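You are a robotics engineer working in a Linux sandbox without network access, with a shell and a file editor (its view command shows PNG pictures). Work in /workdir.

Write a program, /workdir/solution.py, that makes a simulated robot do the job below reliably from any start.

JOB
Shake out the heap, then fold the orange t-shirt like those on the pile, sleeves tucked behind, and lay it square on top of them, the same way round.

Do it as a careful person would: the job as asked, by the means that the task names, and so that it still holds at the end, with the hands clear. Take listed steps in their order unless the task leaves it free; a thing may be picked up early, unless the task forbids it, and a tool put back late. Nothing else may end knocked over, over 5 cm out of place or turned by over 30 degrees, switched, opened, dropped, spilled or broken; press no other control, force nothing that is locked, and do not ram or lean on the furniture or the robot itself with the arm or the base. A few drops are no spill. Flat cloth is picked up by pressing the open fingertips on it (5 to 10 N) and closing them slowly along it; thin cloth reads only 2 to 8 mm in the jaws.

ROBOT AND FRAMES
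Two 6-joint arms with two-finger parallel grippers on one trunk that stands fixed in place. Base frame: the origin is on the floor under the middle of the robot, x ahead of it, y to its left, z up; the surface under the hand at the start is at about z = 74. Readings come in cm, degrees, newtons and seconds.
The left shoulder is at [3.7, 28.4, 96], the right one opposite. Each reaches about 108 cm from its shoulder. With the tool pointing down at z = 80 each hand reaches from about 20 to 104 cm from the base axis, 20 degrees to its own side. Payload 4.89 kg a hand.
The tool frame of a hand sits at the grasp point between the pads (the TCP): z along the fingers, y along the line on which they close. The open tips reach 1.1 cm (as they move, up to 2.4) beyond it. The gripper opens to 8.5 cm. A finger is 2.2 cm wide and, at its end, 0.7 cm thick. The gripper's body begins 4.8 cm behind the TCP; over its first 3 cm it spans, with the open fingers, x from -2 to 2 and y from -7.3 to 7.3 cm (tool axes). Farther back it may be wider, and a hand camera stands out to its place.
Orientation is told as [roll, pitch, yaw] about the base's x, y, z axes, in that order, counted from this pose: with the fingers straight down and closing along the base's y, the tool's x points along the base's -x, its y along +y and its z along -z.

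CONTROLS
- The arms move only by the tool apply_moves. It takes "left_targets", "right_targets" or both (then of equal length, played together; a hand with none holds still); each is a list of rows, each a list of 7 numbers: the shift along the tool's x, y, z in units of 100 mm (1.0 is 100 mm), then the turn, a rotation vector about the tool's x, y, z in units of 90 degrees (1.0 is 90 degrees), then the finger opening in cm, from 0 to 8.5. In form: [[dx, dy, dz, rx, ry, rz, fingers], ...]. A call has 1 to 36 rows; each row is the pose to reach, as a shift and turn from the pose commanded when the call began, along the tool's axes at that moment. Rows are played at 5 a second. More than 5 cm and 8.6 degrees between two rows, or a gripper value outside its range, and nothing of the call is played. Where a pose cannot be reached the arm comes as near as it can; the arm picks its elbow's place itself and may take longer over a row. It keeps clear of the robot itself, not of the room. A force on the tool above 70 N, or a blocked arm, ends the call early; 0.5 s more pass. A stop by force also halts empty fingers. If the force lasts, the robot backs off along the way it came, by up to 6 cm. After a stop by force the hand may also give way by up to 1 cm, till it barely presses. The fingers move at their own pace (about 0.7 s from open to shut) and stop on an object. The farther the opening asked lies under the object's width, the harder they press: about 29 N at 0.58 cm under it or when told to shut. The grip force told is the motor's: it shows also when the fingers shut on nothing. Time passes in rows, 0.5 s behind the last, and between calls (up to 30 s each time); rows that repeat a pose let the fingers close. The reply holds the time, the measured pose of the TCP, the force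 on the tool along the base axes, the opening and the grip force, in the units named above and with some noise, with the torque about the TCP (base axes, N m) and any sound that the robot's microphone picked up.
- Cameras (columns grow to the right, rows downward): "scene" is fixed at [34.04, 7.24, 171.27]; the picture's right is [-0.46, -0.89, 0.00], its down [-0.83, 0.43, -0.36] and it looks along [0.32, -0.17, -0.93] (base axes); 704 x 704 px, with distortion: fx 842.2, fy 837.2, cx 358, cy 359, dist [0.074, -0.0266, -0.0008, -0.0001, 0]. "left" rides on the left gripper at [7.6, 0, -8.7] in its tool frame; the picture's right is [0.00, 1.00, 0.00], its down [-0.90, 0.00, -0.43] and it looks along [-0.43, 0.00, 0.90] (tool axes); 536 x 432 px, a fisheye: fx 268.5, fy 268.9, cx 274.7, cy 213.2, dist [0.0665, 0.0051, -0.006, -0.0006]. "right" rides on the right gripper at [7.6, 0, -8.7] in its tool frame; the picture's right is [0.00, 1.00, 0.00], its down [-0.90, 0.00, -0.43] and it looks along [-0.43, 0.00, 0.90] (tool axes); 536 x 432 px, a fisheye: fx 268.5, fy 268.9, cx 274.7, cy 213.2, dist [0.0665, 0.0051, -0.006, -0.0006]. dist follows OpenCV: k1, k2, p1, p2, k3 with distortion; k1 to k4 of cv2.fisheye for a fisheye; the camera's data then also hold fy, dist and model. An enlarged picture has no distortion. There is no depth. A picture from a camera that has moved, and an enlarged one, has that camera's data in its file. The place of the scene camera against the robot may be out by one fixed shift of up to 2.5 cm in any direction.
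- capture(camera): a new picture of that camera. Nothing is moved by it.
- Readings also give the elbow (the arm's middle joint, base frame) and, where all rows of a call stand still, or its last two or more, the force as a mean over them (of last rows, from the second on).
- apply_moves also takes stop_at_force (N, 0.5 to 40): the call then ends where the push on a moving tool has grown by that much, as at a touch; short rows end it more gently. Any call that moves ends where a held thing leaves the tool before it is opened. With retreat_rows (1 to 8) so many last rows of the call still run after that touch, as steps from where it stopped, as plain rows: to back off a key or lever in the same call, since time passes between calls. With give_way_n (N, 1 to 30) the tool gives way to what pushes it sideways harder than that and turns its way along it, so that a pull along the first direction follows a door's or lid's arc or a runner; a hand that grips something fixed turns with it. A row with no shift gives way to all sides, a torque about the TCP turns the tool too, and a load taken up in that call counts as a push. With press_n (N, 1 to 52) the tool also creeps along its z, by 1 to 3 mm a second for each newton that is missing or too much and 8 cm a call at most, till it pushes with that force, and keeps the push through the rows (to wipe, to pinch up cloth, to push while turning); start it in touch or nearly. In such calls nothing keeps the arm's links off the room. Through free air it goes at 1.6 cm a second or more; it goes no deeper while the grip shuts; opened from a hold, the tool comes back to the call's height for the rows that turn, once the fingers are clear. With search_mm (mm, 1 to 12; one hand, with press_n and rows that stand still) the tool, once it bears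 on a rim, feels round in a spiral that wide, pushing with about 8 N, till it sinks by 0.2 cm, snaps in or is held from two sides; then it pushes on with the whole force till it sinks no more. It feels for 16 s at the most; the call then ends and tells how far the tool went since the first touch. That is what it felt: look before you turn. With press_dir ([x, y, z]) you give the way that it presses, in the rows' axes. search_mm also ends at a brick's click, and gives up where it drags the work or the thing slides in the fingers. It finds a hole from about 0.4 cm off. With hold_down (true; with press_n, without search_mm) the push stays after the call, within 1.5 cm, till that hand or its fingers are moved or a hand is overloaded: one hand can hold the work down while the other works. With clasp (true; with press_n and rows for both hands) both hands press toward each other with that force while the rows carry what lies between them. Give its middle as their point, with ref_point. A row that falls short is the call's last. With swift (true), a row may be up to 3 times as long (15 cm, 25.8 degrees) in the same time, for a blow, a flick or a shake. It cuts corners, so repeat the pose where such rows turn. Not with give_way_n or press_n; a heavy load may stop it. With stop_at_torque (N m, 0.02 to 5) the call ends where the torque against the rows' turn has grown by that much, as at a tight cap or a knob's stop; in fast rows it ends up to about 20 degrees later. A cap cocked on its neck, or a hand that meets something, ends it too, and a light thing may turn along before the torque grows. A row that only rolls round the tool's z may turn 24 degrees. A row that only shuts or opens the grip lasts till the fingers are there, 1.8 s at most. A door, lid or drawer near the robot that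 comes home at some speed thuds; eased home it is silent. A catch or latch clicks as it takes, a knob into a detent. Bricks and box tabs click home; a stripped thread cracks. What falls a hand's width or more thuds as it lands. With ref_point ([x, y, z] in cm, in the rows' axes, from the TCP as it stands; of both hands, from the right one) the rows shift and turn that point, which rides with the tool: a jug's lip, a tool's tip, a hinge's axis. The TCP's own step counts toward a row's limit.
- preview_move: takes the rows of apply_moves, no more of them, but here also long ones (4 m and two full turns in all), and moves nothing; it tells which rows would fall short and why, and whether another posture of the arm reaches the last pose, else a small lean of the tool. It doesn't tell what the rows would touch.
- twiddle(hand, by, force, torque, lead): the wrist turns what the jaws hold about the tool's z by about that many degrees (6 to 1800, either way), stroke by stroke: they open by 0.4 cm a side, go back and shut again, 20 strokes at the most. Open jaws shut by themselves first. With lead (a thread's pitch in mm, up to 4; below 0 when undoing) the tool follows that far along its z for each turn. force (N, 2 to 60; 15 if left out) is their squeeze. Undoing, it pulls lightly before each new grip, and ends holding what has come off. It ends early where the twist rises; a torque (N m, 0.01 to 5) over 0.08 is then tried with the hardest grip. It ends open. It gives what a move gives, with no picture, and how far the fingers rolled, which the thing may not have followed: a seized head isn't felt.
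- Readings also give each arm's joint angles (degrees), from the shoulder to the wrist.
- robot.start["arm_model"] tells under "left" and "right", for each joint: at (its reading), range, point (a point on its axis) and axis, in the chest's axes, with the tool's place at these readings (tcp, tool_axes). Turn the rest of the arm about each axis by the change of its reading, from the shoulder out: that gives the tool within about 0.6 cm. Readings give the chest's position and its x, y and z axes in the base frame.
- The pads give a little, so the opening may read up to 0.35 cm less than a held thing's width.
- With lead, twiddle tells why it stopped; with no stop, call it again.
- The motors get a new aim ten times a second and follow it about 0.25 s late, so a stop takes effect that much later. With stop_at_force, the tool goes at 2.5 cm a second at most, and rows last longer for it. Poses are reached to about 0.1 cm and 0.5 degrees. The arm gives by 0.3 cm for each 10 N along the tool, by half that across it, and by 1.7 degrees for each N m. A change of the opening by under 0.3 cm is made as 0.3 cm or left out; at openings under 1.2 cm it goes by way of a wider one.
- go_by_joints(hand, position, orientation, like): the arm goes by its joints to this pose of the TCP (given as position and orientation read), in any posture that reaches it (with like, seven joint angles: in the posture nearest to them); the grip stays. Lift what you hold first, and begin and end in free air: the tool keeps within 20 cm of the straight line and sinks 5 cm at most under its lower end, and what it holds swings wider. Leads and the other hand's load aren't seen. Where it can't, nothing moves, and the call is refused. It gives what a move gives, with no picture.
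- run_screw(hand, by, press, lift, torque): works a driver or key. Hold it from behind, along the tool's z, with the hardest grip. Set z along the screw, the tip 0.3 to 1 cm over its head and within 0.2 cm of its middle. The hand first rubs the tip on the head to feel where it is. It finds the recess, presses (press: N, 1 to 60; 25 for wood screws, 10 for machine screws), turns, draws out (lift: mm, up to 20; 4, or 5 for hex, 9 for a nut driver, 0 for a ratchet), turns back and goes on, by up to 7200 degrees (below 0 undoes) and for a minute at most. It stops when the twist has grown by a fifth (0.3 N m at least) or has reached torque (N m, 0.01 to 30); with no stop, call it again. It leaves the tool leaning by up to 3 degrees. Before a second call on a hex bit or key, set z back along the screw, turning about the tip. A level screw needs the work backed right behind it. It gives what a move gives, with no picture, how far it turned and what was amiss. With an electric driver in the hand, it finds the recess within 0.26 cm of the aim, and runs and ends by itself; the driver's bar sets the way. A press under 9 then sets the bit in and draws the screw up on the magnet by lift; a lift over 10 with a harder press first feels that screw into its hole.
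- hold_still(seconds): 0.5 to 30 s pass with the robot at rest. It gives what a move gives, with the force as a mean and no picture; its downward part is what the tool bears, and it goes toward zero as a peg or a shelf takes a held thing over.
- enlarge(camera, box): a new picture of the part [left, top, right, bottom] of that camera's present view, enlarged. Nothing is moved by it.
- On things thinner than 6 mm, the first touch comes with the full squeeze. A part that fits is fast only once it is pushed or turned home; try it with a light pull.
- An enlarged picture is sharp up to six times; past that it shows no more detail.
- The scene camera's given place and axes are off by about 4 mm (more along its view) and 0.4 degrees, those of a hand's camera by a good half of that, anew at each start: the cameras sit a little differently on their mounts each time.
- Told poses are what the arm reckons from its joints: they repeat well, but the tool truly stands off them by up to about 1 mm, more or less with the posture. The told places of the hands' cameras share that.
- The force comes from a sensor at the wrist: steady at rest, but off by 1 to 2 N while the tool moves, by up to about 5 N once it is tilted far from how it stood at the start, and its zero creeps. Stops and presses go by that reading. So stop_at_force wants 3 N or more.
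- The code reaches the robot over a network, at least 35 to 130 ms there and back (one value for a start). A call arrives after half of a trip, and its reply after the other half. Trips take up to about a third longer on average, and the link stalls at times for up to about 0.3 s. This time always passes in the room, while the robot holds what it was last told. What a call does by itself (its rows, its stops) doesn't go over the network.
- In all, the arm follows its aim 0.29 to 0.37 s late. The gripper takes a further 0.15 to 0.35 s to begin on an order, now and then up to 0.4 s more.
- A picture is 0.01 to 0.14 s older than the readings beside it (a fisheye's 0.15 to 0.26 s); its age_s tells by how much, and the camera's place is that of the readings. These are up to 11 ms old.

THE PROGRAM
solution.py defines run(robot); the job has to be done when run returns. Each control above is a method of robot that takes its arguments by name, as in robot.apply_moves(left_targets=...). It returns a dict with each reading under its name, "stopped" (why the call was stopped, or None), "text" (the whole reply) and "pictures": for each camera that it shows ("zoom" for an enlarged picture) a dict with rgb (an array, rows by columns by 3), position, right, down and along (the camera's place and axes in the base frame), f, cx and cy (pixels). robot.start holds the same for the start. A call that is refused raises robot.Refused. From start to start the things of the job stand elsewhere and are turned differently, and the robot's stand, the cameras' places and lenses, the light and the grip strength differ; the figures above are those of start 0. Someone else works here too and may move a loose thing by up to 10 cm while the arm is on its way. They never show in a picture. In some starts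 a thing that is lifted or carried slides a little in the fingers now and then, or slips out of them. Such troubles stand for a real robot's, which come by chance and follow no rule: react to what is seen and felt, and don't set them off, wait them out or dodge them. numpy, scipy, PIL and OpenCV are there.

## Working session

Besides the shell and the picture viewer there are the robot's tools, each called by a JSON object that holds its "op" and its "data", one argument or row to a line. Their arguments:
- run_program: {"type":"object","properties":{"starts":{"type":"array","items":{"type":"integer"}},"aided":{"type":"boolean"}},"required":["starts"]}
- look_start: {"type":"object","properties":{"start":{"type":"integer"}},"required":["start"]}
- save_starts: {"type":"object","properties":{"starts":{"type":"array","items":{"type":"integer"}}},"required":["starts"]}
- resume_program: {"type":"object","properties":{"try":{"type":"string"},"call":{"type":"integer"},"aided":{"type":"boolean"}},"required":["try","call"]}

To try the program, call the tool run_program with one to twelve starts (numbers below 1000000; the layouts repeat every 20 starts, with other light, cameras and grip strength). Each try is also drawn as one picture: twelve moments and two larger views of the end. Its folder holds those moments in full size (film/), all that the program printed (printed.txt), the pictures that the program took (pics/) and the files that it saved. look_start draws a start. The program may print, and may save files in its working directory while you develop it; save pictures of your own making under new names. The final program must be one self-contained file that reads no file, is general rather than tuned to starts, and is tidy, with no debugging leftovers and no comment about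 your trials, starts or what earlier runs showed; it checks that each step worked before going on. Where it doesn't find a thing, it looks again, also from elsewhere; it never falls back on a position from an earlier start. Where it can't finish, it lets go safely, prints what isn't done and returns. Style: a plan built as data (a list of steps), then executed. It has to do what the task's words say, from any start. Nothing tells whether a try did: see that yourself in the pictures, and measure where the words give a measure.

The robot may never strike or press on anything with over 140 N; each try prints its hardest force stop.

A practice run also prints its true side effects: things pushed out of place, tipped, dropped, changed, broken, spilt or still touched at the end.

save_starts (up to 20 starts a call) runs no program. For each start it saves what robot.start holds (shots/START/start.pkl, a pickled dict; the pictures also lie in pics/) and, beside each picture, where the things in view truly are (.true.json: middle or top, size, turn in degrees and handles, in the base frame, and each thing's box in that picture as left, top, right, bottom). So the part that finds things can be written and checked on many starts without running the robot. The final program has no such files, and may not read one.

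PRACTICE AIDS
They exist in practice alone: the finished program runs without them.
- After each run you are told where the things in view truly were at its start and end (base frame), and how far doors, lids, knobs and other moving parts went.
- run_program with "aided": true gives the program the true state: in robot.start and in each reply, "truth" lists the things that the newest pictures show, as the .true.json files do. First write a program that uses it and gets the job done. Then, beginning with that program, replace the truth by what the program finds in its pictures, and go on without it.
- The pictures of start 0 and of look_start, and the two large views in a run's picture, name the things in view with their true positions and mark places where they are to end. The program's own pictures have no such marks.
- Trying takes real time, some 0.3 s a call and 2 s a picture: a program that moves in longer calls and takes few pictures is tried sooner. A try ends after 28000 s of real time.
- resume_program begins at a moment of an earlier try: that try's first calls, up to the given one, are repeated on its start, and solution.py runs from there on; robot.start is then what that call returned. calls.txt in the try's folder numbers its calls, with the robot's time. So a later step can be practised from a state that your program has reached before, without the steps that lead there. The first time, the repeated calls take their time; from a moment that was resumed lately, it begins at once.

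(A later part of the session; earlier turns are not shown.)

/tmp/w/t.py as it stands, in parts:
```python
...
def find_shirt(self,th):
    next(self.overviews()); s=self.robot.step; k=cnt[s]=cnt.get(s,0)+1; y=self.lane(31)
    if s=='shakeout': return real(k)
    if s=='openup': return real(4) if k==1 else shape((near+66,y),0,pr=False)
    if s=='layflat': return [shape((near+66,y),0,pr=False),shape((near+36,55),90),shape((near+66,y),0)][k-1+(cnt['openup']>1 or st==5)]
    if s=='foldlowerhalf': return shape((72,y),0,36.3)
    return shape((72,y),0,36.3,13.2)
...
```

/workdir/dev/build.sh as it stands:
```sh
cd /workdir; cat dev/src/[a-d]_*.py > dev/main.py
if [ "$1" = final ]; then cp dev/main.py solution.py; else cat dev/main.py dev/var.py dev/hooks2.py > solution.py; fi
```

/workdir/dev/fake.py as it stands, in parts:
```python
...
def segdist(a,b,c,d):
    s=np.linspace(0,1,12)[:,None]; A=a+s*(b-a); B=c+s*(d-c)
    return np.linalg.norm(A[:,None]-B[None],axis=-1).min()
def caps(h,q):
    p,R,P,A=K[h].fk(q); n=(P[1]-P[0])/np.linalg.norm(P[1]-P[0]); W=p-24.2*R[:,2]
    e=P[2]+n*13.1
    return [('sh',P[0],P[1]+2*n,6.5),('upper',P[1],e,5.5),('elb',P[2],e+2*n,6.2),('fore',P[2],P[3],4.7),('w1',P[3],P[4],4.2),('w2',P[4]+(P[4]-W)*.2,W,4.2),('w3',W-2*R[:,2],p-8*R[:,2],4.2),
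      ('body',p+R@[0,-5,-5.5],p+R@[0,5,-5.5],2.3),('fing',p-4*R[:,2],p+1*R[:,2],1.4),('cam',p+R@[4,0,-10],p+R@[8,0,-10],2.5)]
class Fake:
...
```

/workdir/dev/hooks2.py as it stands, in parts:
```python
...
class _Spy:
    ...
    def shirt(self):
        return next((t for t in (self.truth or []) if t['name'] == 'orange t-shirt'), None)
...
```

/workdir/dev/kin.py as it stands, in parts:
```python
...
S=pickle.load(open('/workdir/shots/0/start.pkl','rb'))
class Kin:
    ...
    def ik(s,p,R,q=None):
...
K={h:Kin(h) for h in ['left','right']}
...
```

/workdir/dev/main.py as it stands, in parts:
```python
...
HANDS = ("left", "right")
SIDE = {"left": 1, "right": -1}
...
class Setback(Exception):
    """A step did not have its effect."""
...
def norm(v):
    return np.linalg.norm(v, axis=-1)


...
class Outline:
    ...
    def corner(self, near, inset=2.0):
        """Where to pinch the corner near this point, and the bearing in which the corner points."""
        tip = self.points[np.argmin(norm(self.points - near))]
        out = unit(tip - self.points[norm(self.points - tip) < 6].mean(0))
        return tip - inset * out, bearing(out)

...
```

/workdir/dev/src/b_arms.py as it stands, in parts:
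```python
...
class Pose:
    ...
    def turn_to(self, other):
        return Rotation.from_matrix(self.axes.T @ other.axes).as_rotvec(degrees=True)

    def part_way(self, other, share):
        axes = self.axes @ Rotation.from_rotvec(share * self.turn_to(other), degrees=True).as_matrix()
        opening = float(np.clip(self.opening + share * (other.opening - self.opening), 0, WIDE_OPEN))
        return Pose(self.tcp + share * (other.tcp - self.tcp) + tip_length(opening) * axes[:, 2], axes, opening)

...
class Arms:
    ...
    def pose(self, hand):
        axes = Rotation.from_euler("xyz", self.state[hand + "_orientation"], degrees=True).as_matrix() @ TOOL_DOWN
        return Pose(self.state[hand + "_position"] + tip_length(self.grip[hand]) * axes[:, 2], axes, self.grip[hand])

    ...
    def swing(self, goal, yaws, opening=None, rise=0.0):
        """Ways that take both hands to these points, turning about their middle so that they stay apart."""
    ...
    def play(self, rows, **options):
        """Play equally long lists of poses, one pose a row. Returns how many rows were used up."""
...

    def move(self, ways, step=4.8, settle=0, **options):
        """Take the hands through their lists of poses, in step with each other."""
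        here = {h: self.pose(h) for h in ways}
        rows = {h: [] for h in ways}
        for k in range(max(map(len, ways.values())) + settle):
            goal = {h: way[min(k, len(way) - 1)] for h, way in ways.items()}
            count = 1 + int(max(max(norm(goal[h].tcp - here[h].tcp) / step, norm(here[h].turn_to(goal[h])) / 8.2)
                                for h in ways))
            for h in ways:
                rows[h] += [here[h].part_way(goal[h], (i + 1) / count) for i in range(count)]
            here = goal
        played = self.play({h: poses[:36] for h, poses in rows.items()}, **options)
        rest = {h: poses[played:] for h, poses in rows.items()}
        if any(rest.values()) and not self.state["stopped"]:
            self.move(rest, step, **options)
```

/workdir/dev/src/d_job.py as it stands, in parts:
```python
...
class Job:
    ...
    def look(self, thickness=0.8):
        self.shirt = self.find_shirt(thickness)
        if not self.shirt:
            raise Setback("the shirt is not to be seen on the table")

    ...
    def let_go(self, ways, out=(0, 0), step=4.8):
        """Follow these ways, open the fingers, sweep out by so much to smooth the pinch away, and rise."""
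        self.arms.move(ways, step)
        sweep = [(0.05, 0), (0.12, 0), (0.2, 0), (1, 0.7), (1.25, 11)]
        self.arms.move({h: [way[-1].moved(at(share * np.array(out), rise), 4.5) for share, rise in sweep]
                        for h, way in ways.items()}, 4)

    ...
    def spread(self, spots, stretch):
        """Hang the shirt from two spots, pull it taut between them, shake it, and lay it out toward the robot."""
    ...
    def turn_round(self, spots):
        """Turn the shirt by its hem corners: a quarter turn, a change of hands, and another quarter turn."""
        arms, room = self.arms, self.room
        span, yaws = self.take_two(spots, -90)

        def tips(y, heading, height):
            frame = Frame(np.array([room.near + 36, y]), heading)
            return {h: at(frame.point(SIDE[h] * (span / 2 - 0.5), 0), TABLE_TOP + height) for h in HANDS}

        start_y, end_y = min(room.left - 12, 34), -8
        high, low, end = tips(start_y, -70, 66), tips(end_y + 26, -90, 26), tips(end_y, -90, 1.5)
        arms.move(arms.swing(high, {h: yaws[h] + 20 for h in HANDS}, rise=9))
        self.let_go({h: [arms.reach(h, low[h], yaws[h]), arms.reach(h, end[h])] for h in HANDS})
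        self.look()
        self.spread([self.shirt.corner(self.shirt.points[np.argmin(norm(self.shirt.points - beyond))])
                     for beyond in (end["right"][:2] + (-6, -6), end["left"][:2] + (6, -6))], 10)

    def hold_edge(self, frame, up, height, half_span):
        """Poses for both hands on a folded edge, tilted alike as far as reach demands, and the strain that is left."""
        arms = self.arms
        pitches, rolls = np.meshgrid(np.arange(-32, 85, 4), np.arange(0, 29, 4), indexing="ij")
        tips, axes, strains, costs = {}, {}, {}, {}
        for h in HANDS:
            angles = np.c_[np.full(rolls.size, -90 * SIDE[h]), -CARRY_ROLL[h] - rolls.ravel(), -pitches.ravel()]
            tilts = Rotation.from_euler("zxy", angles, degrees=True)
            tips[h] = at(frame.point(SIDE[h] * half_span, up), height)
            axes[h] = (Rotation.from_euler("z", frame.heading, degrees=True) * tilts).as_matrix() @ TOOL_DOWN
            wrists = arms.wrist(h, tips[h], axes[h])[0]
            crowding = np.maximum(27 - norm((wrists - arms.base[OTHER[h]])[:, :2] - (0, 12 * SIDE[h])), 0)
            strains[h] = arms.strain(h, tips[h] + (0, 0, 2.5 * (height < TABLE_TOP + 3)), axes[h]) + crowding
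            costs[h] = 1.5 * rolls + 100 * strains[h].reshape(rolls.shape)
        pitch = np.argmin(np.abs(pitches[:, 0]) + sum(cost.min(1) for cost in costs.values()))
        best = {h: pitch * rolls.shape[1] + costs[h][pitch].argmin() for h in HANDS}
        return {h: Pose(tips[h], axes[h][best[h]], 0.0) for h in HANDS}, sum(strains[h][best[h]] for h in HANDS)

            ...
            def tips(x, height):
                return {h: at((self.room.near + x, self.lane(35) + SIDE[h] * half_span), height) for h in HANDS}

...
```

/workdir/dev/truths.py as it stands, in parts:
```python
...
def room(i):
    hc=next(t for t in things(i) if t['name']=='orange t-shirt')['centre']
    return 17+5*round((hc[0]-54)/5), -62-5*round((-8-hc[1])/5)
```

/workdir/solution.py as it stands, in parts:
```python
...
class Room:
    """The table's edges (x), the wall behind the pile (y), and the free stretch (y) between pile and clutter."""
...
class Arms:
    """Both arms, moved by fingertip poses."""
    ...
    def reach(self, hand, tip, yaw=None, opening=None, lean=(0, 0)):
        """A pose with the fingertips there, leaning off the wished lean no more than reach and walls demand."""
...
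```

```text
   #72 rows 16 t 190.1 +3.9 real 0 L [85.0, -7.8, 77.8] [3, -8, -45] o0.40  R [42.1, -8.0, 77.9] [0, 0, 45] o0.40    !! ARMS row 7 elb-w3 -3.3
   #73 rows 16 t 194.0 +3.9 real 0 L [85.0, -7.8, 77.8] [3, -8, -45] o0.40  R [42.1, -8.0, 77.9] [0, 0, 45] o0.40    !! ARMS row 7 elb-w3 -3.3
   #74 rows 16 t 197.9 +3.9 real 0 L [85.0, -7.8, 77.8] [3, -8, -45] o0.40  R [42.1, -8.0, 77.9] [0, 0, 45] o0.40    !! ARMS row 7 elb-w3 -3.3
   #75 rows 16 t 201.8 +3.9 real 0 L [85.0, -7.8, 77.8] [3, -8, -45] o0.40  R [42.1, -8.0, 77.9] [0, 0, 45] o0.40    !! ARMS row 7 elb-w3 -3.3
   #76 rows 16 t 205.7 +3.9 real 0 L [85.0, -7.8, 77.8] [3, -8, -45] o0.40  R [42.1, -8.0, 77.9] [0, 0, 45] o0.40    !! ARMS row 7 elb-w3 -3.3
   #77 rows 16 t 209.6 +3.9 real 0 L [85.0, -7.8, 77.8] [3, -8, -45] o0.40  R [42.1, -8.0, 77.9] [0, 0, 45] o0.40    !! ARMS row 7 elb-w3 -3.3
   #78 rows 16 t 213.5 +3.9 real 0 L [85.0, -7.8, 77.8] [3, -8, -45] o0.40  R [42.1, -8.0, 77.9] [0, 0, 45] o0.40    !! ARMS row 7 elb-w3 -3.3
   #79 rows 16 t 217.4 +3.9 real 0 L [85.0, -7.8, 77.8] [3, -8, -45] o0.40  R [42.1, -8.0, 77.9] [0, 0, 45] o0.40    !! ARMS row 7 elb-w3 -3.3
   #80 rows 16 t 221.3 +3.9 real 0 L [85.0, -7.8, 77.8] [3, -8, -45] o0.40  R [42.1, -8.0, 77.9] [0, 0, 45] o0.40    !! ARMS row 7 elb-w3 -3.3
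   #81 rows 16 t 225.2 +3.9 real 0 L [85.0, -7.8, 77.8] [3, -8, -45] o0.40  R [42.1, -8.0, 77.9] [0, 0, 45] o0.40    !! ARMS row 7 elb-w3 -3.3
   #82 rows 16 t 229.1 +3.9 real 0 L [85.0, -7.8, 77.8] [3, -8, -45] o0.40  R [42.1, -8.0, 77.9] [0, 0, 45] o0.40    !! ARMS row 7 elb-w3 -3.3
   #83 rows 16 t 233.0 +3.9 real 0 L [85.0, -7.8, 77.8] [3, -8, -45] o0.40  R [42.1, -8.0, 77.9] [0, 0, 45] o0.40    !! ARMS row 7 elb-w3 -3.3
   #84 rows 16 t 236.9 +3.9 real 0 L [85.0, -7.8, 77.8] [3, -8, -45] o0.40  R [42.1, -8.0, 77.9] [0, 0, 45] o0.40    !! ARMS row 7 elb-w3 -3.3
   #85 rows 16 t 240.8 +3.9 real 0 L [85.0, -7.8, 77.8] [3, -8, -45] o0.40  R [42.1, -8.0, 77.9] [0, 0, 45] o0.40    !! ARMS row 7 elb-w3 -3.3
   #86 rows 16 t 244.7 +3.9 real 0 L [85.0, -7.8, 77.8] [3, -8, -45] o0.40  R [42.1, -8.0, 77.9] [0, 0, 45] o0.40    !! ARMS row 7 elb-w3 -3.3
   #87 rows 16 t 248.6 +3.9 real 0 L [85.0, -7.8, 77.8] [3, -8, -45] o0.40  R [42.1, -8.0, 77.9] [0, 0, 45] o0.40    !! ARMS row 7 elb-w3 -3.3
   #88 rows 16 t 252.5 +3.9 real 0 L [85.0, -7.8, 77.8] [3, -8, -45] o0.40  R [42.1, -8.0, 77.9] [0, 0, 45] o0.40    !! ARMS row 7 elb-w3 -3.3
   #89 rows 16 t 256.4 +3.9 real 0 L [85.0, -7.8, 77.8] [3, -8, -45] o0.40  R [42.1, -8.0, 77.9] [0, 0, 45] o0.40    !! ARMS row 7 elb-w3 -3.3
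   #90 rows 16 t 260.3 +3.9 real 0 L [85.0, -7.8, 77.8] [3, -8, -45] o0.40  R [42.1, -8.0, 77.9] [0, 0, 45] o0.40    !! ARMS row 7 elb-w3 -3.3
   #91 rows 16 t 264.2 +3.9 real 0 L [85.0, -7.8, 77.8] [3, -8, -45] o0.40  R [42.1, -8.0, 77.9] [0, 0, 45] o0.40    !! ARMS row 7 elb-w3 -3.3
   #92 rows 16 t 268.1 +3.9 real 0 L [85.0, -7.8, 77.8] [3, -8, -45] o0.40  R [42.1, -8.0, 77.9] [0, 0, 45] o0.40    !! ARMS row 7 elb-w3 -3.3
   #93 rows 16 t 272.0 +3.9 real 0 L [85.0, -7.8, 77.8] [3, -8, -45] o0.40  R [42.1, -8.0, 77.9] [0, 0, 45] o0.40    !! ARMS row 7 elb-w3 -3.3
   #94 rows 16 t 275.9 +3.9 real 0 L [85.0, -7.8, 77.8] [3, -8, -45] o0.40  R [42.1, -8.0, 77.9] [0, 0, 45] o0.40    !! ARMS row 7 elb-w3 -3.3
   #95 rows 16 t 279.8 +3.9 real 0 L [85.0, -7.8, 77.8] [3, -8, -45] o0.40  R [42.1, -8.0, 77.9] [0, 0, 45] o0.40    !! ARMS row 7 elb-w3 -3.3
   #96 rows 16 t 283.7 +3.9 real 0 L [85.0, -7.8, 77.8] [3, -8, -45] o0.40  R [42.1, -8.0, 77.9] [0, 0, 45] o0.40    !! ARMS row 7 elb-w3 -3.3
   #97 rows 16 t 287.6 +3.9 real 0 L [85.0, -7.8, 77.8] [3, -8, -45] o0.40  R [42.1, -8.0, 77.9] [0, 0, 45] o0.40    !! ARMS row 7 elb-w3 -3.3
   #98 rows 16 t 291.5 +3.9 real 0 L [85.0, -7.8, 77.8] [3, -8, -45] o0.40  R [42.1, -8.0, 77.9] [0, 0, 45] o0.40    !! ARMS row 7 elb-w3 -3.3
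   #99 rows 16 t 295.4 +3.9 real 0 L [85.0, -7.8, 77.8] [3, -8, -45] o0.40  R [42.1, -8.0, 77.9] [0, 0, 45] o0.40    !! ARMS row 7 elb-w3 -3.3
   #100 rows 16 t 299.3 +3.9 real 0 L [85.0, -7.8, 77.8] [3, -8, -45] o0.40  R [42.1, -8.0, 77.9] [0, 0, 45] o0.40    !! ARMS row 7 elb-w3 -3.3
   #101 rows 16 t 303.2 +3.9 real 0 L [85.0, -7.8, 77.8] [3, -8, -45] o0.40  R [42.1, -8.0, 77.9] [0, 0, 45] o0.40    !! ARMS row 7 elb-w3 -3.3
   #102 rows 16 t 307.1 +3.9 real 0 L [85.0, -7.8, 77.8] [3, -8, -45] o0.40  R [42.1, -8.0, 77.9] [0, 0, 45] o0.40    !! ARMS row 7 elb-w3 -3.3
   #103 rows 16 t 311.0 +3.9 real 0 L [85.0, -7.8, 77.8] [3, -8, -45] o0.40  R [42.1, -8.0, 77.9] [0, 0, 45] o0.40    !! ARMS row 7 elb-w3 -3.3
   #104 rows 16 t 314.9 +3.9 real 0 L [85.0, -7.8, 77.8] [3, -8, -45] o0.40  R [42.1, -8.0, 77.9] [0, 0, 45] o0.40    !! ARMS row 7 elb-w3 -3.3
   #105 rows 16 t 318.8 +3.9 real 0 L [85.0, -7.8, 77.8] [3, -8, -45] o0.40  R [42.1, -8.0, 77.9] [0, 0, 45] o0.40    !! ARMS row 7 elb-w3 -3.3
   #106 rows 16 t 322.7 +3.9 real 0 L [85.0, -7.8, 77.8] [3, -8, -45] o0.40  R [42.1, -8.0, 77.9] [0, 0, 45] o0.40    !! ARMS row 7 elb-w3 -3.3
   #107 rows 16 t 326.6 +3.9 real 0 L [85.0, -7.8, 77.8] [3, -8, -45] o0.40  R [42.1, -8.0, 77.9] [0, 0, 45] o0.40    !! ARMS row 7 elb-w3 -3.3
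   #108 rows 16 t 330.5 +3.9 real 0 L [85.0, -7.8, 77.8] [3, -8, -45] o0.40  R [42.1, -8.0, 77.9] [0, 0, 45] o0.40    !! ARMS row 7 elb-w3 -3.3
   #109 rows 16 t 334.4 +3.9 real 0 L [85.0, -7.8, 77.8] [3, -8, -45] o0.40  R [42.1, -8.0, 77.9] [0, 0, 45] o0.40    !! ARMS row 7 elb-w3 -3.3
   #110 rows 16 t 338.3 +3.9 real 0 L [85.0, -7.8, 77.8] [3, -8, -45] o0.40  R [42.1, -8.0, 77.9] [0, 0, 45] o0.40    !! ARMS row 7 elb-w3 -3.3
   #111 rows 16 t 342.2 +3.9 real 0 L [85.0, -7.8, 77.8] [3, -8, -45] o0.40  R [42.1, -8.0, 77.9] [0, 0, 45] o0.40    !! ARMS row 7 elb-w3 -3.3
   #112 rows 16 t 346.1 +3.9 real 0 L [85.0, -7.8, 77.8] [3, -8, -45] o0.40  R [42.1, -8.0, 77.9] [0, 0, 45] o0.40    !! ARMS row 7 elb-w3 -3.3
   #113 rows 16 t 350.0 +3.9 real 0 L [85.0, -7.8, 77.8] [3, -8, -45] o0.40  R [42.1, -8.0, 77.9] [0, 0, 45] o0.40    !! ARMS row 7 elb-w3 -3.3
   #114 rows 16 t 353.9 +3.9 real 0 L [85.0, -7.8, 77.8] [3, -8, -45] o0.40  R [42.1, -8.0, 77.9] [0, 0, 45] o0.40    !! ARMS row 7 elb-w3 -3.3
   #115 rows 16 t 357.8 +3.9 real 0 L [85.0, -7.8, 77.8] [3, -8, -45] o0.40  R [42.1, -8.0, 77.9] [0, 0, 45] o0.40    !! ARMS row 7 elb-w3 -3.3
   #116 rows 16 t 361.7 +3.9 real 0 L [85.0, -7.8, 77.8] [3, -8, -45] o0.40  R [42.1, -8.0, 77.9] [0, 0, 45] o0.40    !! ARMS row 7 elb-w3 -3.3
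< truncated lines 108-941 >
...3.9 real 0 L [85.0, -7.8, 77.8] [3, -8, -45] o0.40  R [42.1, -8.0, 77.9] [0, 0, 45] o0.40    !! ARMS row 7 elb-w3 -3.3
   #951 rows 16 t 3618.2 +3.9 real 0 L [85.0, -7.8, 77.8] [3, -8, -45] o0.40  R [42.1, -8.0, 77.9] [0, 0, 45] o0.40    !! ARMS row 7 elb-w3 -3.3
   #952 rows 16 t 3622.1 +3.9 real 0 L [85.0, -7.8, 77.8] [3, -8, -45] o0.40  R [42.1, -8.0, 77.9] [0, 0, 45] o0.40    !! ARMS row 7 elb-w3 -3.3
   #953 rows 16 t 3626.0 +3.9 real 0 L [85.0, -7.8, 77.8] [3, -8, -45] o0.40  R [42.1, -8.0, 77.9] [0, 0, 45] o0.40    !! ARMS row 7 elb-w3 -3.3
   #954 rows 16 t 3629.9 +3.9 real 0 L [85.0, -7.8, 77.8] [3, -8, -45] o0.40  R [42.1, -8.0, 77.9] [0, 0, 45] o0.40    !! ARMS row 7 elb-w3 -3.3
   #955 rows 16 t 3633.8 +3.9 real 0 L [85.0, -7.8, 77.8] [3, -8, -45] o0.40  R [42.1, -8.0, 77.9] [0, 0, 45] o0.40    !! ARMS row 7 elb-w3 -3.3
   #956 rows 16 t 3637.7 +3.9 real 0 L [85.0, -7.8, 77.8] [3, -8, -45] o0.40  R [42.1, -8.0, 77.9] [0, 0, 45] o0.40    !! ARMS row 7 elb-w3 -3.3
   #957 rows 16 t 3641.6 +3.9 real 0 L [85.0, -7.8, 77.8] [3, -8, -45] o0.40  R [42.1, -8.0, 77.9] [0, 0, 45] o0.40    !! ARMS row 7 elb-w3 -3.3
   #958 rows 16 t 3645.5 +3.9 real 0 L [85.0, -7.8, 77.8] [3, -8, -45] o0.40  R [42.1, -8.0, 77.9] [0, 0, 45] o0.40    !! ARMS row 7 elb-w3 -3.3
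   #959 rows 16 t 3649.4 +3.9 real 0 L [85.0, -7.8, 77.8] [3, -8, -45] o0.40  R [42.1, -8.0, 77.9] [0, 0, 45] o0.40    !! ARMS row 7 elb-w3 -3.3
   #960 rows 16 t 3653.3 +3.9 real 0 L [85.0, -7.8, 77.8] [3, -8, -45] o0.40  R [42.1, -8.0, 77.9] [0, 0, 45] o0.40    !! ARMS row 7 elb-w3 -3.3
   #961 rows 16 t 3657.2 +3.9 real 0 L [85.0, -7.8, 77.8] [3, -8, -45] o0.40  R [42.1, -8.0, 77.9] [0, 0, 45] o0.40    !! ARMS row 7 elb-w3 -3.3
   #962 rows 16 t 3661.1 +3.9 real 0 L [85.0, -7.8, 77.8] [3, -8, -45] o0.40  R [42.1, -8.0, 77.9] [0, 0, 45] o0.40    !! ARMS row 7 elb-w3 -3.3
   #963 rows 16 t 3665.0 +3.9 real 0 L [85.0, -7.8, 77.8] [3, -8, -45] o0.40  R [42.1, -8.0, 77.9] [0, 0, 45] o0.40    !! ARMS row 7 elb-w3 -3.3
   #964 rows 16 t 3668.9 +3.9 real 0 L [85.0, -7.8, 77.8] [3, -8, -45] o0.40  R [42.1, -8.0, 77.9] [0, 0, 45] o0.40    !! ARMS row 7 elb-w3 -3.3
   #965 rows 16 t 3672.8 +3.9 real 0 L [85.0, -7.8, 77.8] [3, -8, -45] o0.40  R [42.1, -8.0, 77.9] [0, 0, 45] o0.40    !! ARMS row 7 elb-w3 -3.3
   #966 rows 16 t 3676.7 +3.9 real 0 L [85.0, -7.8, 77.8] [3, -8, -45] o0.40  R [42.1, -8.0, 77.9] [0, 0, 45] o0.40    !! ARMS row 7 elb-w3 -3.3
   #967 rows 16 t 3680.6 +3.9 real 0 L [85.0, -7.8, 77.8] [3, -8, -45] o0.40  R [42.1, -8.0, 77.9] [0, 0, 45] o0.40    !! ARMS row 7 elb-w3 -3.3
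   #968 rows 16 t 3684.5 +3.9 real 0 L [85.0, -7.8, 77.8] [3, -8, -45] o0.40  R [42.1, -8.0, 77.9] [0, 0, 45] o0.40    !! ARMS row 7 elb-w3 -3.3
   #969 rows 16 t 3688.4 +3.9 real 0 L [85.0, -7.8, 77.8] [3, -8, -45] o0.40  R [42.1, -8.0, 77.9] [0, 0, 45] o0.40    !! ARMS row 7 elb-w3 -3.3
   #970 rows 16 t 3692.3 +3.9 real 0 L [85.0, -7.8, 77.8] [3, -8, -45] o0.40  R [42.1, -8.0, 77.9] [0, 0, 45] o0.40    !! ARMS row 7 elb-w3 -3.3
   #971 rows 16 t 3696.2 +3.9 real 0 L [85.0, -7.8, 77.8] [3, -8, -45] o0.40  R [42.1, -8.0, 77.9] [0, 0, 45] o0.40    !! ARMS row 7 elb-w3 -3.3
   #972 rows 16 t 3700.1 +3.9 real 0 L [85.0, -7.8, 77.8] [3, -8, -45] o0.40  R [42.1, -8.0, 77.9] [0, 0, 45] o0.40    !! ARMS row 7 elb-w3 -3.3
   #973 rows 16 t 3704.0 +3.9 real 0 L [85.0, -7.8, 77.8] [3, -8, -45] o0.40  R [42.1, -8.0, 77.9] [0, 0, 45] o0.40    !! ARMS row 7 elb-w3 -3.3
   #974 rows 16 t 3707.9 +3.9 real 0 L [85.0, -7.8, 77.8] [3, -8, -45] o0.40  R [42.1, -8.0, 77.9] [0, 0, 45] o0.40    !! ARMS row 7 elb-w3 -3.3
   #975 rows 16 t 3711.8 +3.9 real 0 L [85.0, -7.8, 77.8] [3, -8, -45] o0.40  R [42.1, -8.0, 77.9] [0, 0, 45] o0.40    !! ARMS row 7 elb-w3 -3.3
   #976 rows 16 t 3715.7 +3.9 real 0 L [85.0, -7.8, 77.8] [3, -8, -45] o0.40  R [42.1, -8.0, 77.9] [0, 0, 45] o0.40    !! ARMS row 7 elb-w3 -3.3
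   #977 rows 16 t 3719.6 +3.9 real 0 L [85.0, -7.8, 77.8] [3, -8, -45] o0.40  R [42.1, -8.0, 77.9] [0, 0, 45] o0.40    !! ARMS row 7 elb-w3 -3.3
   #978 rows 16 t 3723.5 +3.9 real 0 L [85.0, -7.8, 77.8] [3, -8, -45] o0.40  R [42.1, -8.0, 77.9] [0, 0, 45] o0.40    !! ARMS row 7 elb-w3 -3.3
   #979 rows 16 t 3727.4 +3.9 real 0 L [85.0, -7.8, 77.8] [3, -8, -45] o0.40  R [42.1, -8.0, 77.9] [0, 0, 45] o0.40    !! ARMS row 7 elb-w3 -3.3
   #980 rows 16 t 3731.3 +3.9 real 0 L [85.0, -7.8, 77.8] [3, -8, -45] o0.40  R [42.1, -8.0, 77.9] [0, 0, 45] o0.40    !! ARMS row 7 elb-w3 -3.3
   #981 rows 16 t 3735.2 +3.9 real 0 L [85.0, -7.8, 77.8] [3, -8, -45] o0.40  R [42.1, -8.0, 77.9] [0, 0, 45] o0.40    !! ARMS row 7 elb-w3 -3.3
   #982 rows 16 t 3739.1 +3.9 real 0 L [85.0, -7.8, 77.8] [3, -8, -45] o0.40  R [42.1, -8.0, 77.9] [0, 0, 45] o0.40    !! ARMS row 7 elb-w3 -3.3
   #983 rows 16 t 3743.0 +3.9 real 0 L [85.0, -7.8, 77.8] [3, -8, -45] o0.40  R [42.1, -8.0, 77.9] [0, 0, 45] o0.40    !! ARMS row 7 elb-w3 -3.3
   #984 rows 16 t 3746.9 +3.9 real 0 L [85.0, -7.8, 77.8] [3, -8, -45] o0.40  R [42.1, -8.0, 77.9] [0, 0, 45] o0.40    !! ARMS row 7 elb-w3 -3.3
   #985 rows 16 t 3750.8 +3.9 real 0 L [85.0, -7.8, 77.8] [3, -8, -45] o0.40  R [42.1, -8.0, 77.9] [0, 0, 45] o0.40    !! ARMS row 7 elb-w3 -3.3
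   #986 rows 16 t 3754.7 +3.9 real 0 L [85.0, -7.8, 77.8] [3, -8, -45] o0.40  R [42.1, -8.0, 77.9] [0, 0, 45] o0.40    !! ARMS row 7 elb-w3 -3.3
   #987 rows 16 t 3758.6 +3.9 real 0 L [85.0, -7.8, 77.8] [3, -8, -45] o0.40  R [42.1, -8.0, 77.9] [0, 0, 45] o0.40    !! ARMS row 7 elb-w3 -3.3
   #988 rows 16 t 3762.5 +3.9 real 0 L [85.0, -7.8, 77.8] [3, -8, -45] o0.40  R [42.1, -8.0, 77.9] [0, 0, 45] o0.40    !! ARMS row 7 elb-w3 -3.3
   #989 rows 16 t 3766.4 +3.9 real 0 L [85.0, -7.8, 77.8] [3, -8, -45] o0.40  R [42.1, -8.0, 77.9] [0, 0, 45] o0.40    !! ARMS row 7 elb-w3 -3.3
   #990 rows 16 t 3770.3 +3.9 real 0 L [85.0, -7.8, 77.8] [3, -8, -45] o0.40  R [42.1, -8.0, 77.9] [0, 0, 45] o0.40    !! ARMS row 7 elb-w3 -3.3
   #991 rows 16 t 3774.2 +3.9 real 0 L [85.0, -7.8, 77.8] [3, -8, -45] o0.40  R [42.1, -8.0, 77.9] [0, 0, 45] o0.40    !! ARMS row 7 elb-w3 -3.3
   #992 rows 16 t 3778.1 +3.9 real 0 L [85.0, -7.8, 77.8] [3, -8, -45] o0.40  R [42.1, -8.0, 77.9] [0, 0, 45] o0.40    !! ARMS row 7 elb-w3 -3.3
   #993 rows 16 t 3782.0 +3.9 real 0 L [85.0, -7.8, 77.8] [3, -8, -45] o0.40  R [42.1, -8.0, 77.9] [0, 0, 45] o0.40    !! ARMS row 7 elb-w3 -3.3
   #994 rows 16 t 3785.9 +3.9 real 0 L [85.0, -7.8, 77.8] [3, -8, -45] o0.40  R [42.1, -8.0, 77.9] [0, 0, 45] o0.40    !! ARMS row 7 elb-w3 -3.3
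   #995 rows 16 t 3789.8 +3.9 real 0 L [85.0, -7.8, 77.8] [3, -8, -45] o0.40  R [42.1, -8.0, 77.9] [0, 0, 45] o0.40    !! ARMS row 7 elb-w3 -3.3
   #996 rows 16 t 3793.7 +3.9 real 0 L [85.0, -7.8, 77.8] [3, -8, -45] o0.40  R [42.1, -8.0, 77.9] [0, 0, 45] o0.40    !! ARMS row 7 elb-w3 -3.3
   #997 rows 16 t 3797.6 +3.9 real 0 L [85.0, -7.8, 77.8] [3, -8, -45] o0.40  R [42.1, -8.0, 77.9] [0, 0, 45] o0.40    !! ARMS row 7 elb-w3 -3.3
   #998 rows 16 t 3801.5 +3.9 real 0 L [85.0, -7.8, 77.8] [3, -8, -45] o0.40  R [42.1, -8.0, 77.9] [0, 0, 45] o0.40    !! ARMS row 7 elb-w3 -3.3
   #999 rows 16 t 3805.4 +3.9 real 0 L [85.0, -7.8, 77.8] [3, -8, -45] o0.40  R [42.1, -8.0, 77.9] [0, 0, 45] o0.40    !! ARMS row 7 elb-w3 -3.3
   #1000 rows 16 t 3809.3 +3.9 real 0 L [85.0, -7.8, 77.8] [3, -8, -45] o0.40  R [42.1, -8.0, 77.9] [0, 0, 45] o0.40    !! ARMS row 7 elb-w3 -3.3
   #1001 rows 16 t 3813.2 +3.9 real 0 L [85.0, -7.8, 77.8] [3, -8, -45] o0.40  R [42.1, -8.0, 77.9] [0, 0, 45] o0.40    !! ARMS row 7 elb-w3 -3.3
   #1002 rows 16 t 3817.1 +3.9 real 0 L [85.0, -7.8, 77.8] [3, -8, -45] o0.40  R [42.1, -8.0, 77.9] [0, 0, 45] o0.40    !! ARMS row 7 elb-w3 -3.3
   #1003 rows 16 t 3821.0 +3.9 real 0 L [85.0, -7.8, 77.8] [3, -8, -45] o0.40  R [42.1, -8.0, 77.9] [0, 0, 45] o0.40    !! ARMS row 7 elb-w3 -3.3
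   #1004 rows 16 t 3824.9 +3.9 real 0 L [85.0, -7.8, 77.8] [3, -8, -45] o0.40  R [42.1, -8.0, 77.9] [0, 0, 45] o0.40    !! ARMS row 7 elb-w3 -3.3
   #1005 rows 16 t 3828.8 +3.9 real 0 L [85.0, -7.8, 77.8] [3, -8, -45] o0.40  R [42.1, -8.0, 77.9] [0, 0, 45] o0.40    !! ARMS row 7 elb-w3 -3.3
   #1006 rows 16 t 3832.7 +3.9 real 0 L [85.0, -7.8, 77.8] [3, -8, -45] o0.40  R [42.1, -8.0, 77.9] [0, 0, 45] o0.40    !! ARMS row 7 elb-w3 -3.3
   #1007 rows 16 t 3836.6 +3.9 real 0 L [85.0, -7.8, 77.8] [3, -8, -45] o0.40  R [42.1, -8.0, 77.9] [0, 0, 45] o0.40    !! ARMS row 7 elb-w3 -3.3
   #1008 rows 16 t 3840.5 +3.9 real 0 L [85.0, -7.8, 77.8] [3, -8, -45] o0.40  R [42.1, -8.0, 77.9] [0, 0, 45] o0.40    !! ARMS row 7 elb-w3 -3.3
   #1009 rows 16 t 3844.4 +3.9 real 0 L [85.0, -7.8, 77.8] [3, -8, -45] o0.40  R [42.1, -8.0, 77.9] [0, 0, 45] o0.40    !! ARMS row 7 elb-w3 -3.3
   #1010 rows 16 t 3848.3 +3.9 real 0 L [85.0, -7.8, 77.8] [3, -8, -45] o0.40  R [42.1, -8.0, 77.9] [0, 0, 45] o0.40    !! ARMS row 7 elb-w3 -3.3
   #1011 rows 16 t 3852.2 +3.9 real 0 L [85.0, -7.8, 77.8] [3, -8, -45] o0.40  R [42.1, -8.0, 77.9] [0, 0, 45] o0.40    !! ARMS row 7 elb-w3 -3.3
   #1012 rows 16 t 3856.1 +3.9 real 0 L [85.0, -7.8, 77.8] [3, -8, -45] o0.40  R [42.1, -8.0, 77.9] [0, 0, 45] o0.40    !! ARMS row 7 elb-w3 -3.3
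   #1013 rows 16 t 3860.0 +3.9 real 0 L [85.0, -7.8, 77.8] [3, -8, -45] o0.40  R [42.1, -8.0, 77.9] [0, 0, 45] o0.40    !! ARMS row 7 elb-w3 -3.3
   #1014 rows 16 t 3863.9 +3.9 real 0 L [85.0, -7.8, 77.8] [3, -8, -45] o0.40  R [42.1, -8.0, 77.9] [0, 0, 45] o0.40    !! ARMS row 7 elb-w3 -3.3
   #1015 rows 16 t 3867.8 +3.9 real 0 L [85.0, -7.8, 77.8] [3, -8, -45] o0.40  R [42.1, -8.0, 77.9] [0, 0, 45] o0.40    !! ARMS row 7 elb-w3 -3.3
   #1016 rows 16 t 3871.7 +3.9 real 0 L [85.0, -7.8, 77.8] [3, -8, -45] o0.40  R [42.1, -8.0, 77.9] [0, 0, 45] o0.40    !! ARMS row 7 elb-w3 -3.3
   #1017 rows 16 t 3875.6 +3.9 real 0 L [85.0, -7.8, 77.8] [3, -8, -45] o0.40  R [42.1, -8.0, 77.9] [0, 0, 45] o0.40    !! ARMS row 7 elb-w3 -3.3
   #1018 rows 16 t 3879.5 +3.9 real 0 L [85.0, -7.8, 77.8] [3, -8, -45] o0.40  R [42.1, -8.0, 77.9] [0, 0, 45] o0.40    !! ARMS row 7 elb-w3 -3.3
   #1019 rows 16 t 3883.4 +3.9 real 0 L [85.0, -7.8, 77.8] [3, -8, -45] o0.40  R [42.1, -8.0, 77.9] [0, 0, 45] o0.40    !! ARMS row 7 elb-w3 -3.3
   #1020 rows 16 t 3887.3 +3.9 real 0 L [85.0, -7.8, 77.8] [3, -8, -45] o0.40  R [42.1, -8.0, 77.9] [0, 0, 45] o0.40    !! ARMS row 7 elb-w3 -3.3
   #1021 rows 16 t 3891.2 +3.9 real 0 L [85.0, -7.8, 77.8] [3, -8, -45] o0.40  R [42.1, -8.0, 77.9] [0, 0, 45] o0.40    !! ARMS row 7 elb-w3 -3.3
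   #1022 rows 16 t 3895.1 +3.9 real 0 L [85.0, -7.8, 77.8] [3, -8, -45] o0.40  R [42.1, -8.0, 77.9] [0, 0, 45] o0.40    !! ARMS row 7 elb-w3 -3.3
   #1023 rows 16 t 3899.0 +3.9 real 0 L [85.0, -7.8, 77.8] [3, -8, -45] o0.40  R [42.1, -8.0, 77.9] [0, 0, 45] o0.40    !! ARMS row 7 elb-w3 -3.3
   #1024 rows 16 t 3902.9 +3.9 real 0 L [85.0, -7.8, 77.8] [3, -8, -45] o0.40  R [42.1, -8.0, 77.9] [0, 0, 45] o0.40    !! ARMS row 7 elb-w3 -3.3
   #1025 rows 16 t 3906.8 +3.9 real 0 L [85.0, -7.8, 77.8] [3, -8, -45] o0.40  R [42.1, -8.0, 77.9] [0, 0, 45] o0.40    !! ARMS row 7 elb-w3 -3.3
   #1026 rows 16 t 3910.7 +3.9 real 0 L [85.0, -7.8, 77.8] [3, -8, -45] o0.40  R [42.1, -8.0, 77.9] [0, 0, 45] o0.40    !! ARMS row 7 elb-w3 -3.3
   #1027 rows 16 t 3914.6 +3.9 real 0 L [85.0, -7.8, 77.8] [3, -8, -45] o0.40  R [42.1, -8.0, 77.9] [0, 0, 45] o0.40    !! ARMS row 7 elb-w3 -3.3
   #1028 rows 16 t 3918.5 +3.9 real 0 L [85.0, -7.8, 77.8] [3, -8, -45] o0.40  R [42.1, -8.0, 77.9] [0, 0, 45] o0.40    !! ARMS row 7 elb-w3 -3.3
   #1029 rows 16 t 3922.4 +3.9 real 0 L [85.0, -7.8, 77.8] [3, -8, -45] o0.40  R [42.1, -8.0, 77.9] [0, 0, 45] o0.40    !! ARMS row 7 elb-w3 -3.3
   #1030 rows 16 t 3926.3 +3.9 real 0 L [85.0, -7.8, 77.8] [3, -8, -45] o0.40  R [42.1, -8.0, 77.9] [0, 0, 45] o0.40    !! ARMS row 7 elb-w3 -3.3
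   #1031 rows 16 t 3930.2 +3.9 real 0 L [85.0, -7.8, 77.8] [3, -8, -45] o0.40  R [42.1, -8.0, 77.9] [0, 0, 45] o0.40    !! ARMS row 7 elb-w3 -3.3
   #1032 rows 16 t 3934.1 +3.9 real 0 L [85.0, -7.8, 77.8] [3, -8, -45] o0.40  R [42.1, -8.0, 77.9] [0, 0, 45] o0.40    !! ARMS row 7 elb-w3 -3.3
   #1033 rows 16 t 3938.0 +3.9 real 0 L [85.0, -7.8, 77.8] [3, -8, -45] o0.40  R [42.1, -8.0, 77.9] [0, 0, 45] o0.40    !! ARMS row 7 elb-w3 -3.3
   #1034 rows 16 t 3941.9 +3.9 real 0 L [85.0, -7.8, 77.8] [3, -8, -45] o0.40  R [42.1, -8.0, 77.9] [0, 0, 45] o0.40    !! ARMS row 7 elb-w3 -3.3
   #1035 rows 16 t 3945.8 +3.9 real 0 L [85.0, -7.8, 77.8] [3, -8, -45] o0.40  R [42.1, -8.0, 77.9] [0, 0, 45] o0.40    !! ARMS row 7 elb-w3 -3.3
   #1036 rows 16 t 3949.7 +3.9 real 0 L [85.0, -7.8, 77.8] [3, -8, -45] o0.40  R [42.1, -8.0, 77.9] [0, 0, 45] o0.40    !! ARMS row 7 elb-w3 -3.3
   #1037 rows 16 t 3953.6 +3.9 real 0 L [85.0, -7.8, 77.8] [3, -8, -45] o0.40  R [42.1, -8.0, 77.9] [0, 0, 45] o0.40    !! ARMS row 7 elb-w3 -3.3
   #1038 rows 16 t 3957.5 +3.9 real 0 L [85.0, -7.8, 77.8] [3, -8, -45] o0.40  R [42.1, -8.0, 77.9] [0, 0, 45] o0.40    !! ARMS row 7 elb-w3 -3.3
   #1039 rows 16 t 3961.4 +3.9 real 0 L [85.0, -7.8, 77.8] [3, -8, -45] o0.40  R [42.1, -8.0, 77.9] [0, 0, 45] o0.40    !! ARMS row 7 elb-w3 -3.3
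   #1040 rows 16 t 3965.3 +3.9 real 0 L [85.0, -7.8, 77.8] [3, -8, -45] o0.40  R [42.1, -8.0, 77.9] [0, 0, 45] o0.40    !! ARMS row 7 elb-w3 -3.3
   #1041 rows 16 t 3969.2 +3.9 real 0 L [85.0, -7.8, 77.8] [3, -8, -45] o0.40  R [42.1, -8.0, 77.9] [0, 0, 45] o0.40    !! ARMS row 7 elb-w3 -3.3
..........Traceback (most recent call last):
  File "/tmp/w/t.py", line 34, in <module>
    S.run(Fake(st))
    ~~~~~^^^^^^^^^^
  File "/workdir/solution.py", line 918, in run
    spy = _Spy(robot); configure(spy); _run(spy)
                                       ~~~~^^^^^
  File "/workdir/solution.py", line 842, in run
    step.action(job, *step.arguments)
    ~~~~~~~~~~~^^^^^^^^^^^^^^^^^^^^^^
  File "/workdir/solution.py", line 912, in g
    return f(job, *a)
  File "/workdir/solution.py", line 735, in lay_flat
    self.turn_round(spots)
    ~~~~~~~~~~~~~~~^^^^^^^
  File "/workdir/solution.py", line 895, in g
    r = f(self, *a, **k)
  File "/workdir/solution.py", line 626, in turn_round
    self.let_go({h: [arms.reach(h, low[h], yaws[h]), arms.reach(h, end[h])] for h in HANDS})
    ~~~~~~~~~~~^^^^^^^^^^^^^^^^^^^^^^^^^^^^^^^^^^^^^^^^^^^^^^^^^^^^^^^^^^^^^^^^^^^^^^^^^^^^^
  File "/workdir/solution.py", line 569, in let_go
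    self.arms.move(ways, step)
    ~~~~~~~~~~~~~~^^^^^^^^^^^^
  File "/workdir/solution.py", line 261, in move
    self.move(rest, step, **options)
    ~~~~~~~~~^^^^^^^^^^^^^^^^^^^^^^^
  File "/workdir/solution.py", line 261, in move
    self.move(rest, step, **options)
    ~~~~~~~~~^^^^^^^^^^^^^^^^^^^^^^^
  File "/workdir/solution.py", line 261, in move
    self.move(rest, step, **options)
    ~~~~~~~~~^^^^^^^^^^^^^^^^^^^^^^^
  [Previous line repeated 981 more times]
  File "/workdir/solution.py", line 258, in move
    played = self.play({h: poses[:36] for h, poses in rows.items()}, **options)
  File "/workdir/solution.py", line 235, in play
    self.state = self.robot.apply_moves(**targets, **options)
                 ~~~~~~~~~~~~~~~~~~~~~~^^^^^^^^^^^^^^^^^^^^^^
  File "/workdir/solution.py", line 874, in call
    t = _time.time(); r = f(**kw); self.n += 1
                          ~^^^^^^
  File "/workdir/dev/fake.py", line 36, in apply_moves
    s.q[h],e,_=K[h].ik(p,R,s.q[h])
               ~~~~~~~^^^^^^^^^^^^
  File "/workdir/dev/kin.py", line 22, in ik
    e=np.r_[(np.array(p)-p1)/30,Rot.from_matrix(R@R1.T).as_rotvec()]
                                ~~~~~~~~~~~~~~~^^^^^^^^
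  File "scipy/spatial/transform/_rotation.pyx", line 1151, in scipy.spatial.transform._rotation.Rotation.from_matrix
    if not (np.all(np.isfinite(atol)) and np.all(np.isfinite(rtol))):
            ~~~~~~^^^^^^^^^^^^^^^^^^^
    return _wrapreduction_any_all(a, np.logical_and, 'all', axis, out,
                                  keepdims=keepdims, where=where)
    return reduction(axis=axis, out=out, **passkwargs)
RecursionError: maximum recursion depth exceeded

real	0m54.454s
user	0m54.015s
sys	0m0.167s
```

```bash
cd /workdir; sed -i "s/ row {i}/ r{i}/g" dev/fake.py; cat > /tmp/w/cl.py <<'E'
import sys; sys.path[:0]=['/workdir','/workdir/dev']
import solution as S, numpy as np
from fake import *
F=Fake(0); A=S.Arms(F,S.Room(22,102,-62,-30,55))
def clear(P):
    q={}
    for h in P:
        q[h],e,_=K[h].ik(P[h].tcp,P[h].axes)
        if e>0.02: return 'ik'
    C={h:caps(h,q[h]) for h in K}
    d,n=min((segdist(a[1],a[2],b[1],b[2])-a[3]-b[3],a[0]+'-'+b[0]) for a in C['left'] for b in C['right'])
    return '%.0f %s'%(d,n)
for xc in (53,63):
  for z in (1,14,26,45,64):
    print(xc,z,[ (y,clear({'left':A.reach('left',(xc+22,y,74+z),-45),'right':A.reach('right',(xc-22,y,74+z),45)})) for y in (-20,-10,0,8,16,24,32)])
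E
python3 /tmp/w/cl.py
```

```text
53 1 [(-20, '17 elb-w3'), (-10, '13 elb-w3'), (0, '12 elb-w3'), (8, '10 upper-w3'), (16, '7 upper-w3'), (24, '4 upper-w3'), (32, '3 upper-w2')]
53 14 [(-20, '18 elb-w3'), (-10, '11 elb-w3'), (0, '7 elb-w3'), (8, '6 elb-w3'), (16, '3 upper-w3'), (24, '1 upper-w3'), (32, '-1 upper-w2')]
53 26 [(-20, '19 elb-w3'), (-10, '12 elb-w3'), (0, '6 elb-w3'), (8, '2 elb-w3'), (16, '-2 elb-w3'), (24, '-3 elb-w3'), (32, '-4 upper-w2')]
53 45 [(-20, '19 w2-w3'), (-10, '13 elb-body'), (0, '7 elb-body'), (8, '2 elb-body'), (16, '-3 elb-w3'), (24, '-7 elb-w3'), (32, '-8 elb-w3')]
53 64 [(-20, '21 w2-w3'), (-10, '19 w2-w3'), (0, '13 elb-body'), (8, '8 elb-body'), (16, '5 elb-body'), (24, '1 elb-fing'), (32, '0 elb-cam')]
63 1 [(-20, '18 elb-w3'), (-10, '12 elb-w3'), (0, '5 elb-w3'), (8, '5 elb-w3'), (16, '5 elb-w3'), (24, '5 upper-w3'), (32, '4 upper-w2')]
63 14 [(-20, '19 w2-w3'), (-10, '12 elb-w3'), (0, '6 elb-w3'), (8, '1 elb-w3'), (16, '-1 elb-w3'), (24, '-1 elb-w3'), (32, '-1 upper-w2')]
63 26 [(-20, '19 w2-w3'), (-10, '15 elb-w3'), (0, '7 elb-w3'), (8, '2 elb-w3'), (16, '-3 elb-w3'), (24, '-6 elb-w2'), (32, '-8 elb-w2')]
63 45 [(-20, '19 w2-w3'), (-10, '14 elb-body'), (0, '8 elb-body'), (8, '4 elb-body'), (16, '-1 elb-body'), (24, '-1 elb-body'), (32, '-4 elb-cam')]
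63 64 [(-20, 'ik'), (-10, '19 w2-w3'), (0, '15 w2-w3'), (8, '12 elb-body'), (16, '8 elb-body'), (24, '6 elb-body'), (32, '3 elb-cam')]
```

```bash
cd /workdir; python3 - <<'E'
import re
p='dev/src/d_job.py'; s=open(p).read()
a=s.index("        start_y, end_y = min(room.left - 12"); b=s.index("    def hold_edge")
s=s[:a]+'''        high, low, end = tips(-12, -65, 66), tips(max(room.right + 7, -26), -90, 26), tips(2, -90, 1.5)
        arms.move(arms.swing(high, {h: yaws[h] + 25 for h in HANDS}, rise=9))
        self.let_go({h: [arms.reach(h, low[h], yaws[h]), arms.reach(h, end[h])] for h in HANDS})
        self.look()
        self.spread([self.shirt.corner(end[h][:2] + (5 * SIDE[h], 8)) for h in ("right", "left")], 10)

'''+s[b:]
s=s.replace("np.array([room.near + 36, y]), heading","np.array([room.near + 34, y]), heading")
open(p,'w').write(s)
p='dev/src/b_arms.py'; s=open(p).read()
a=s.index("    def move(self")
s=s[:a]+'''    def rows(self, ways, step):
        """The hands' ways cut into rows, in step with each other."""
        here = {h: self.pose(h) for h in ways}
        rows = {h: [] for h in ways}
        for k in range(max(map(len, ways.values()))):
            goal = {h: way[min(k, len(way) - 1)] for h, way in ways.items()}
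            count = 1 + int(max(max(norm(goal[h].tcp - here[h].tcp) / step, norm(here[h].turn_to(goal[h])) / 8.2)
                                for h in ways))
            for h in ways:
                rows[h] += [here[h].part_way(goal[h], (i + 1) / count) for i in range(count)]
            here = goal
        return rows

    def move(self, ways, step=4.8, settle=0, **options):
        """Take the hands through their lists of poses; after a row that falls short they go on with the next."""
        ways = {h: way + way[-1:] * settle for h, way in ways.items()}
        for _ in range(14):
            rows = self.rows(ways, step)
            played = self.play({h: poses[:36] for h, poses in rows.items()}, **options)
            ways = {h: poses[played:] for h, poses in rows.items()}
            if self.state["stopped"] or not any(ways.values()):
                return
        raise Setback("the arms cannot follow their way")


'''
open(p,'w').write(s)
E
sh dev/build.sh; cat > /tmp/w/fk.sh <<'E'
for s in "$@"; do ( timeout 250 python3 /tmp/w/t.py $s 2>&1 | sed 's/F\[0.0, 0.0, 0.0\]//g; s/np.float64//g' | grep -v "^ *$" > /tmp/w/fk$s.txt ) & 
if (( ++n % 2 == 0 )); then wait; fi; done; wait
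for s in "$@"; do echo == $s; grep -E '!!|Could|Error|FLAW|folded on|Not done' /tmp/w/fk$s.txt | cut -c1-270 | head -12; done
E
sed -i 's/shape((near+36,55),90)/shape((near+34,-61),-90)/' /tmp/w/t.py; time bash /tmp/w/fk.sh 3 4 19 9 5 0; sed -n '/square on the pile/,$p' /tmp/w/fk19.txt | cut -c1-200 | head -20
```

```text
== 3
The shirt lies folded on the pile.
== 4
The shirt lies folded on the pile.
== 19
   #114 rows 17 t 259.2 +4.1 real 0 L [30.2, -50.6, 82.1] [-10, -34, -85] o0.40  R [30.2, -68.0, 82.4] [9, 22, 93] o0.40    !! ARMS r16 w2-sh -0.3
   #115 rows 7 t 261.3 +2.1 real 0 L [29.2, -50.7, 93.0] [-10, -34, -85] o4.50  R [29.2, -68.1, 93.2] [9, 22, 93] o4.50    !! ARMS r3 w2-sh -0.9
The shirt lies folded on the pile.
== 9
The shirt lies folded on the pile.
== 5
The shirt lies folded on the pile.
== 0
The shirt lies folded on the pile.
STEP lay it square on the pile call 100 t 231.50000000000009
   #101 rows 3 t 232.8 +1.3 real 0 L [41.9, 18.0, 144.0] [0, -8, 0] o8.50  R [41.9, -18.0, 144.0] [0, -8, 0] o8.50    
   #104 rows 11 t 235.7 +2.9 real 0 L [42.0, 18.0, 136.0] [0, 0, 0] o8.50  R [47.8, -53.4, 136.0] [0, 8, 0] o8.50    
PILE [ 43.66 -60.42] Box(origin=array([ 25.9109042 , -60.42470099]), heading=0.0, width=28, length=35.5) 77.9 Room(near=17.7, far=97.5, wall=(-76.92470099097477), right=(-44.42470099097476), left=(40.
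   #106 rows 10 t 238.4 +2.7 real 0 L [41.9, 18.0, 144.0] [0, -8, 0] o8.50  R [41.9, -18.0, 144.0] [0, -8, 0] o8.50    
   #109 rows 15 t 242.1 +3.7 real 0 L [38.4, 9.3, 83.4] [0, -34, -90] o7.00  R [38.4, -8.0, 83.6] [0, 22, 90] o7.00    
   #110 rows 3 t 243.4 +1.3 real 0 L [38.4, 9.3, 76.4] [0, -34, -90] o7.00  R [38.4, -8.0, 76.6] [0, 22, 90] o7.00    
   #111 rows 8 t 245.7 +2.3 real 0 L [38.4, 9.6, 76.9] [0, -34, -90] o0.40  R [38.4, -7.7, 77.0] [0, 22, 90] o0.40  {'press_n': 7}  
   #112 rows 36 t 253.6 +7.9 real 0 L [56.3, -50.5, 115.0] [61, -36, -137] o0.40  R [55.7, -64.1, 115.6] [-47, 15, 74] o0.40    
   #113 rows 4 t 255.1 +1.5 real 0 L [55.8, -52.2, 114.6] [68, -31, -142] o0.40  R [55.1, -65.8, 115.2] [-54, 13, 72] o0.40    
   #114 rows 17 t 259.2 +4.1 real 0 L [30.2, -50.6, 82.1] [-10, -34, -85] o0.40  R [30.2, -68.0, 82.4] [9, 22, 93] o0.40    !! ARMS r16 w2-sh -0.3
   #115 rows 7 t 261.3 +2.1 real 0 L [29.2, -50.7, 93.0] [-10, -34, -85] o4.50  R [29.2, -68.1, 93.2] [9, 22, 93] o4.50    !! ARMS r3 w2-sh -0.9
   #116 rows 21 t 266.2 +4.9 real 0 L [42.0, 18.0, 136.0] [0, 0, 0] o8.50  R [47.8, -53.4, 136.0] [0, 8, 0] o8.50    
The shirt lies folded on the pile.
..........
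real	0m12.957s
user	0m24.773s
sys	0m0.470s
```

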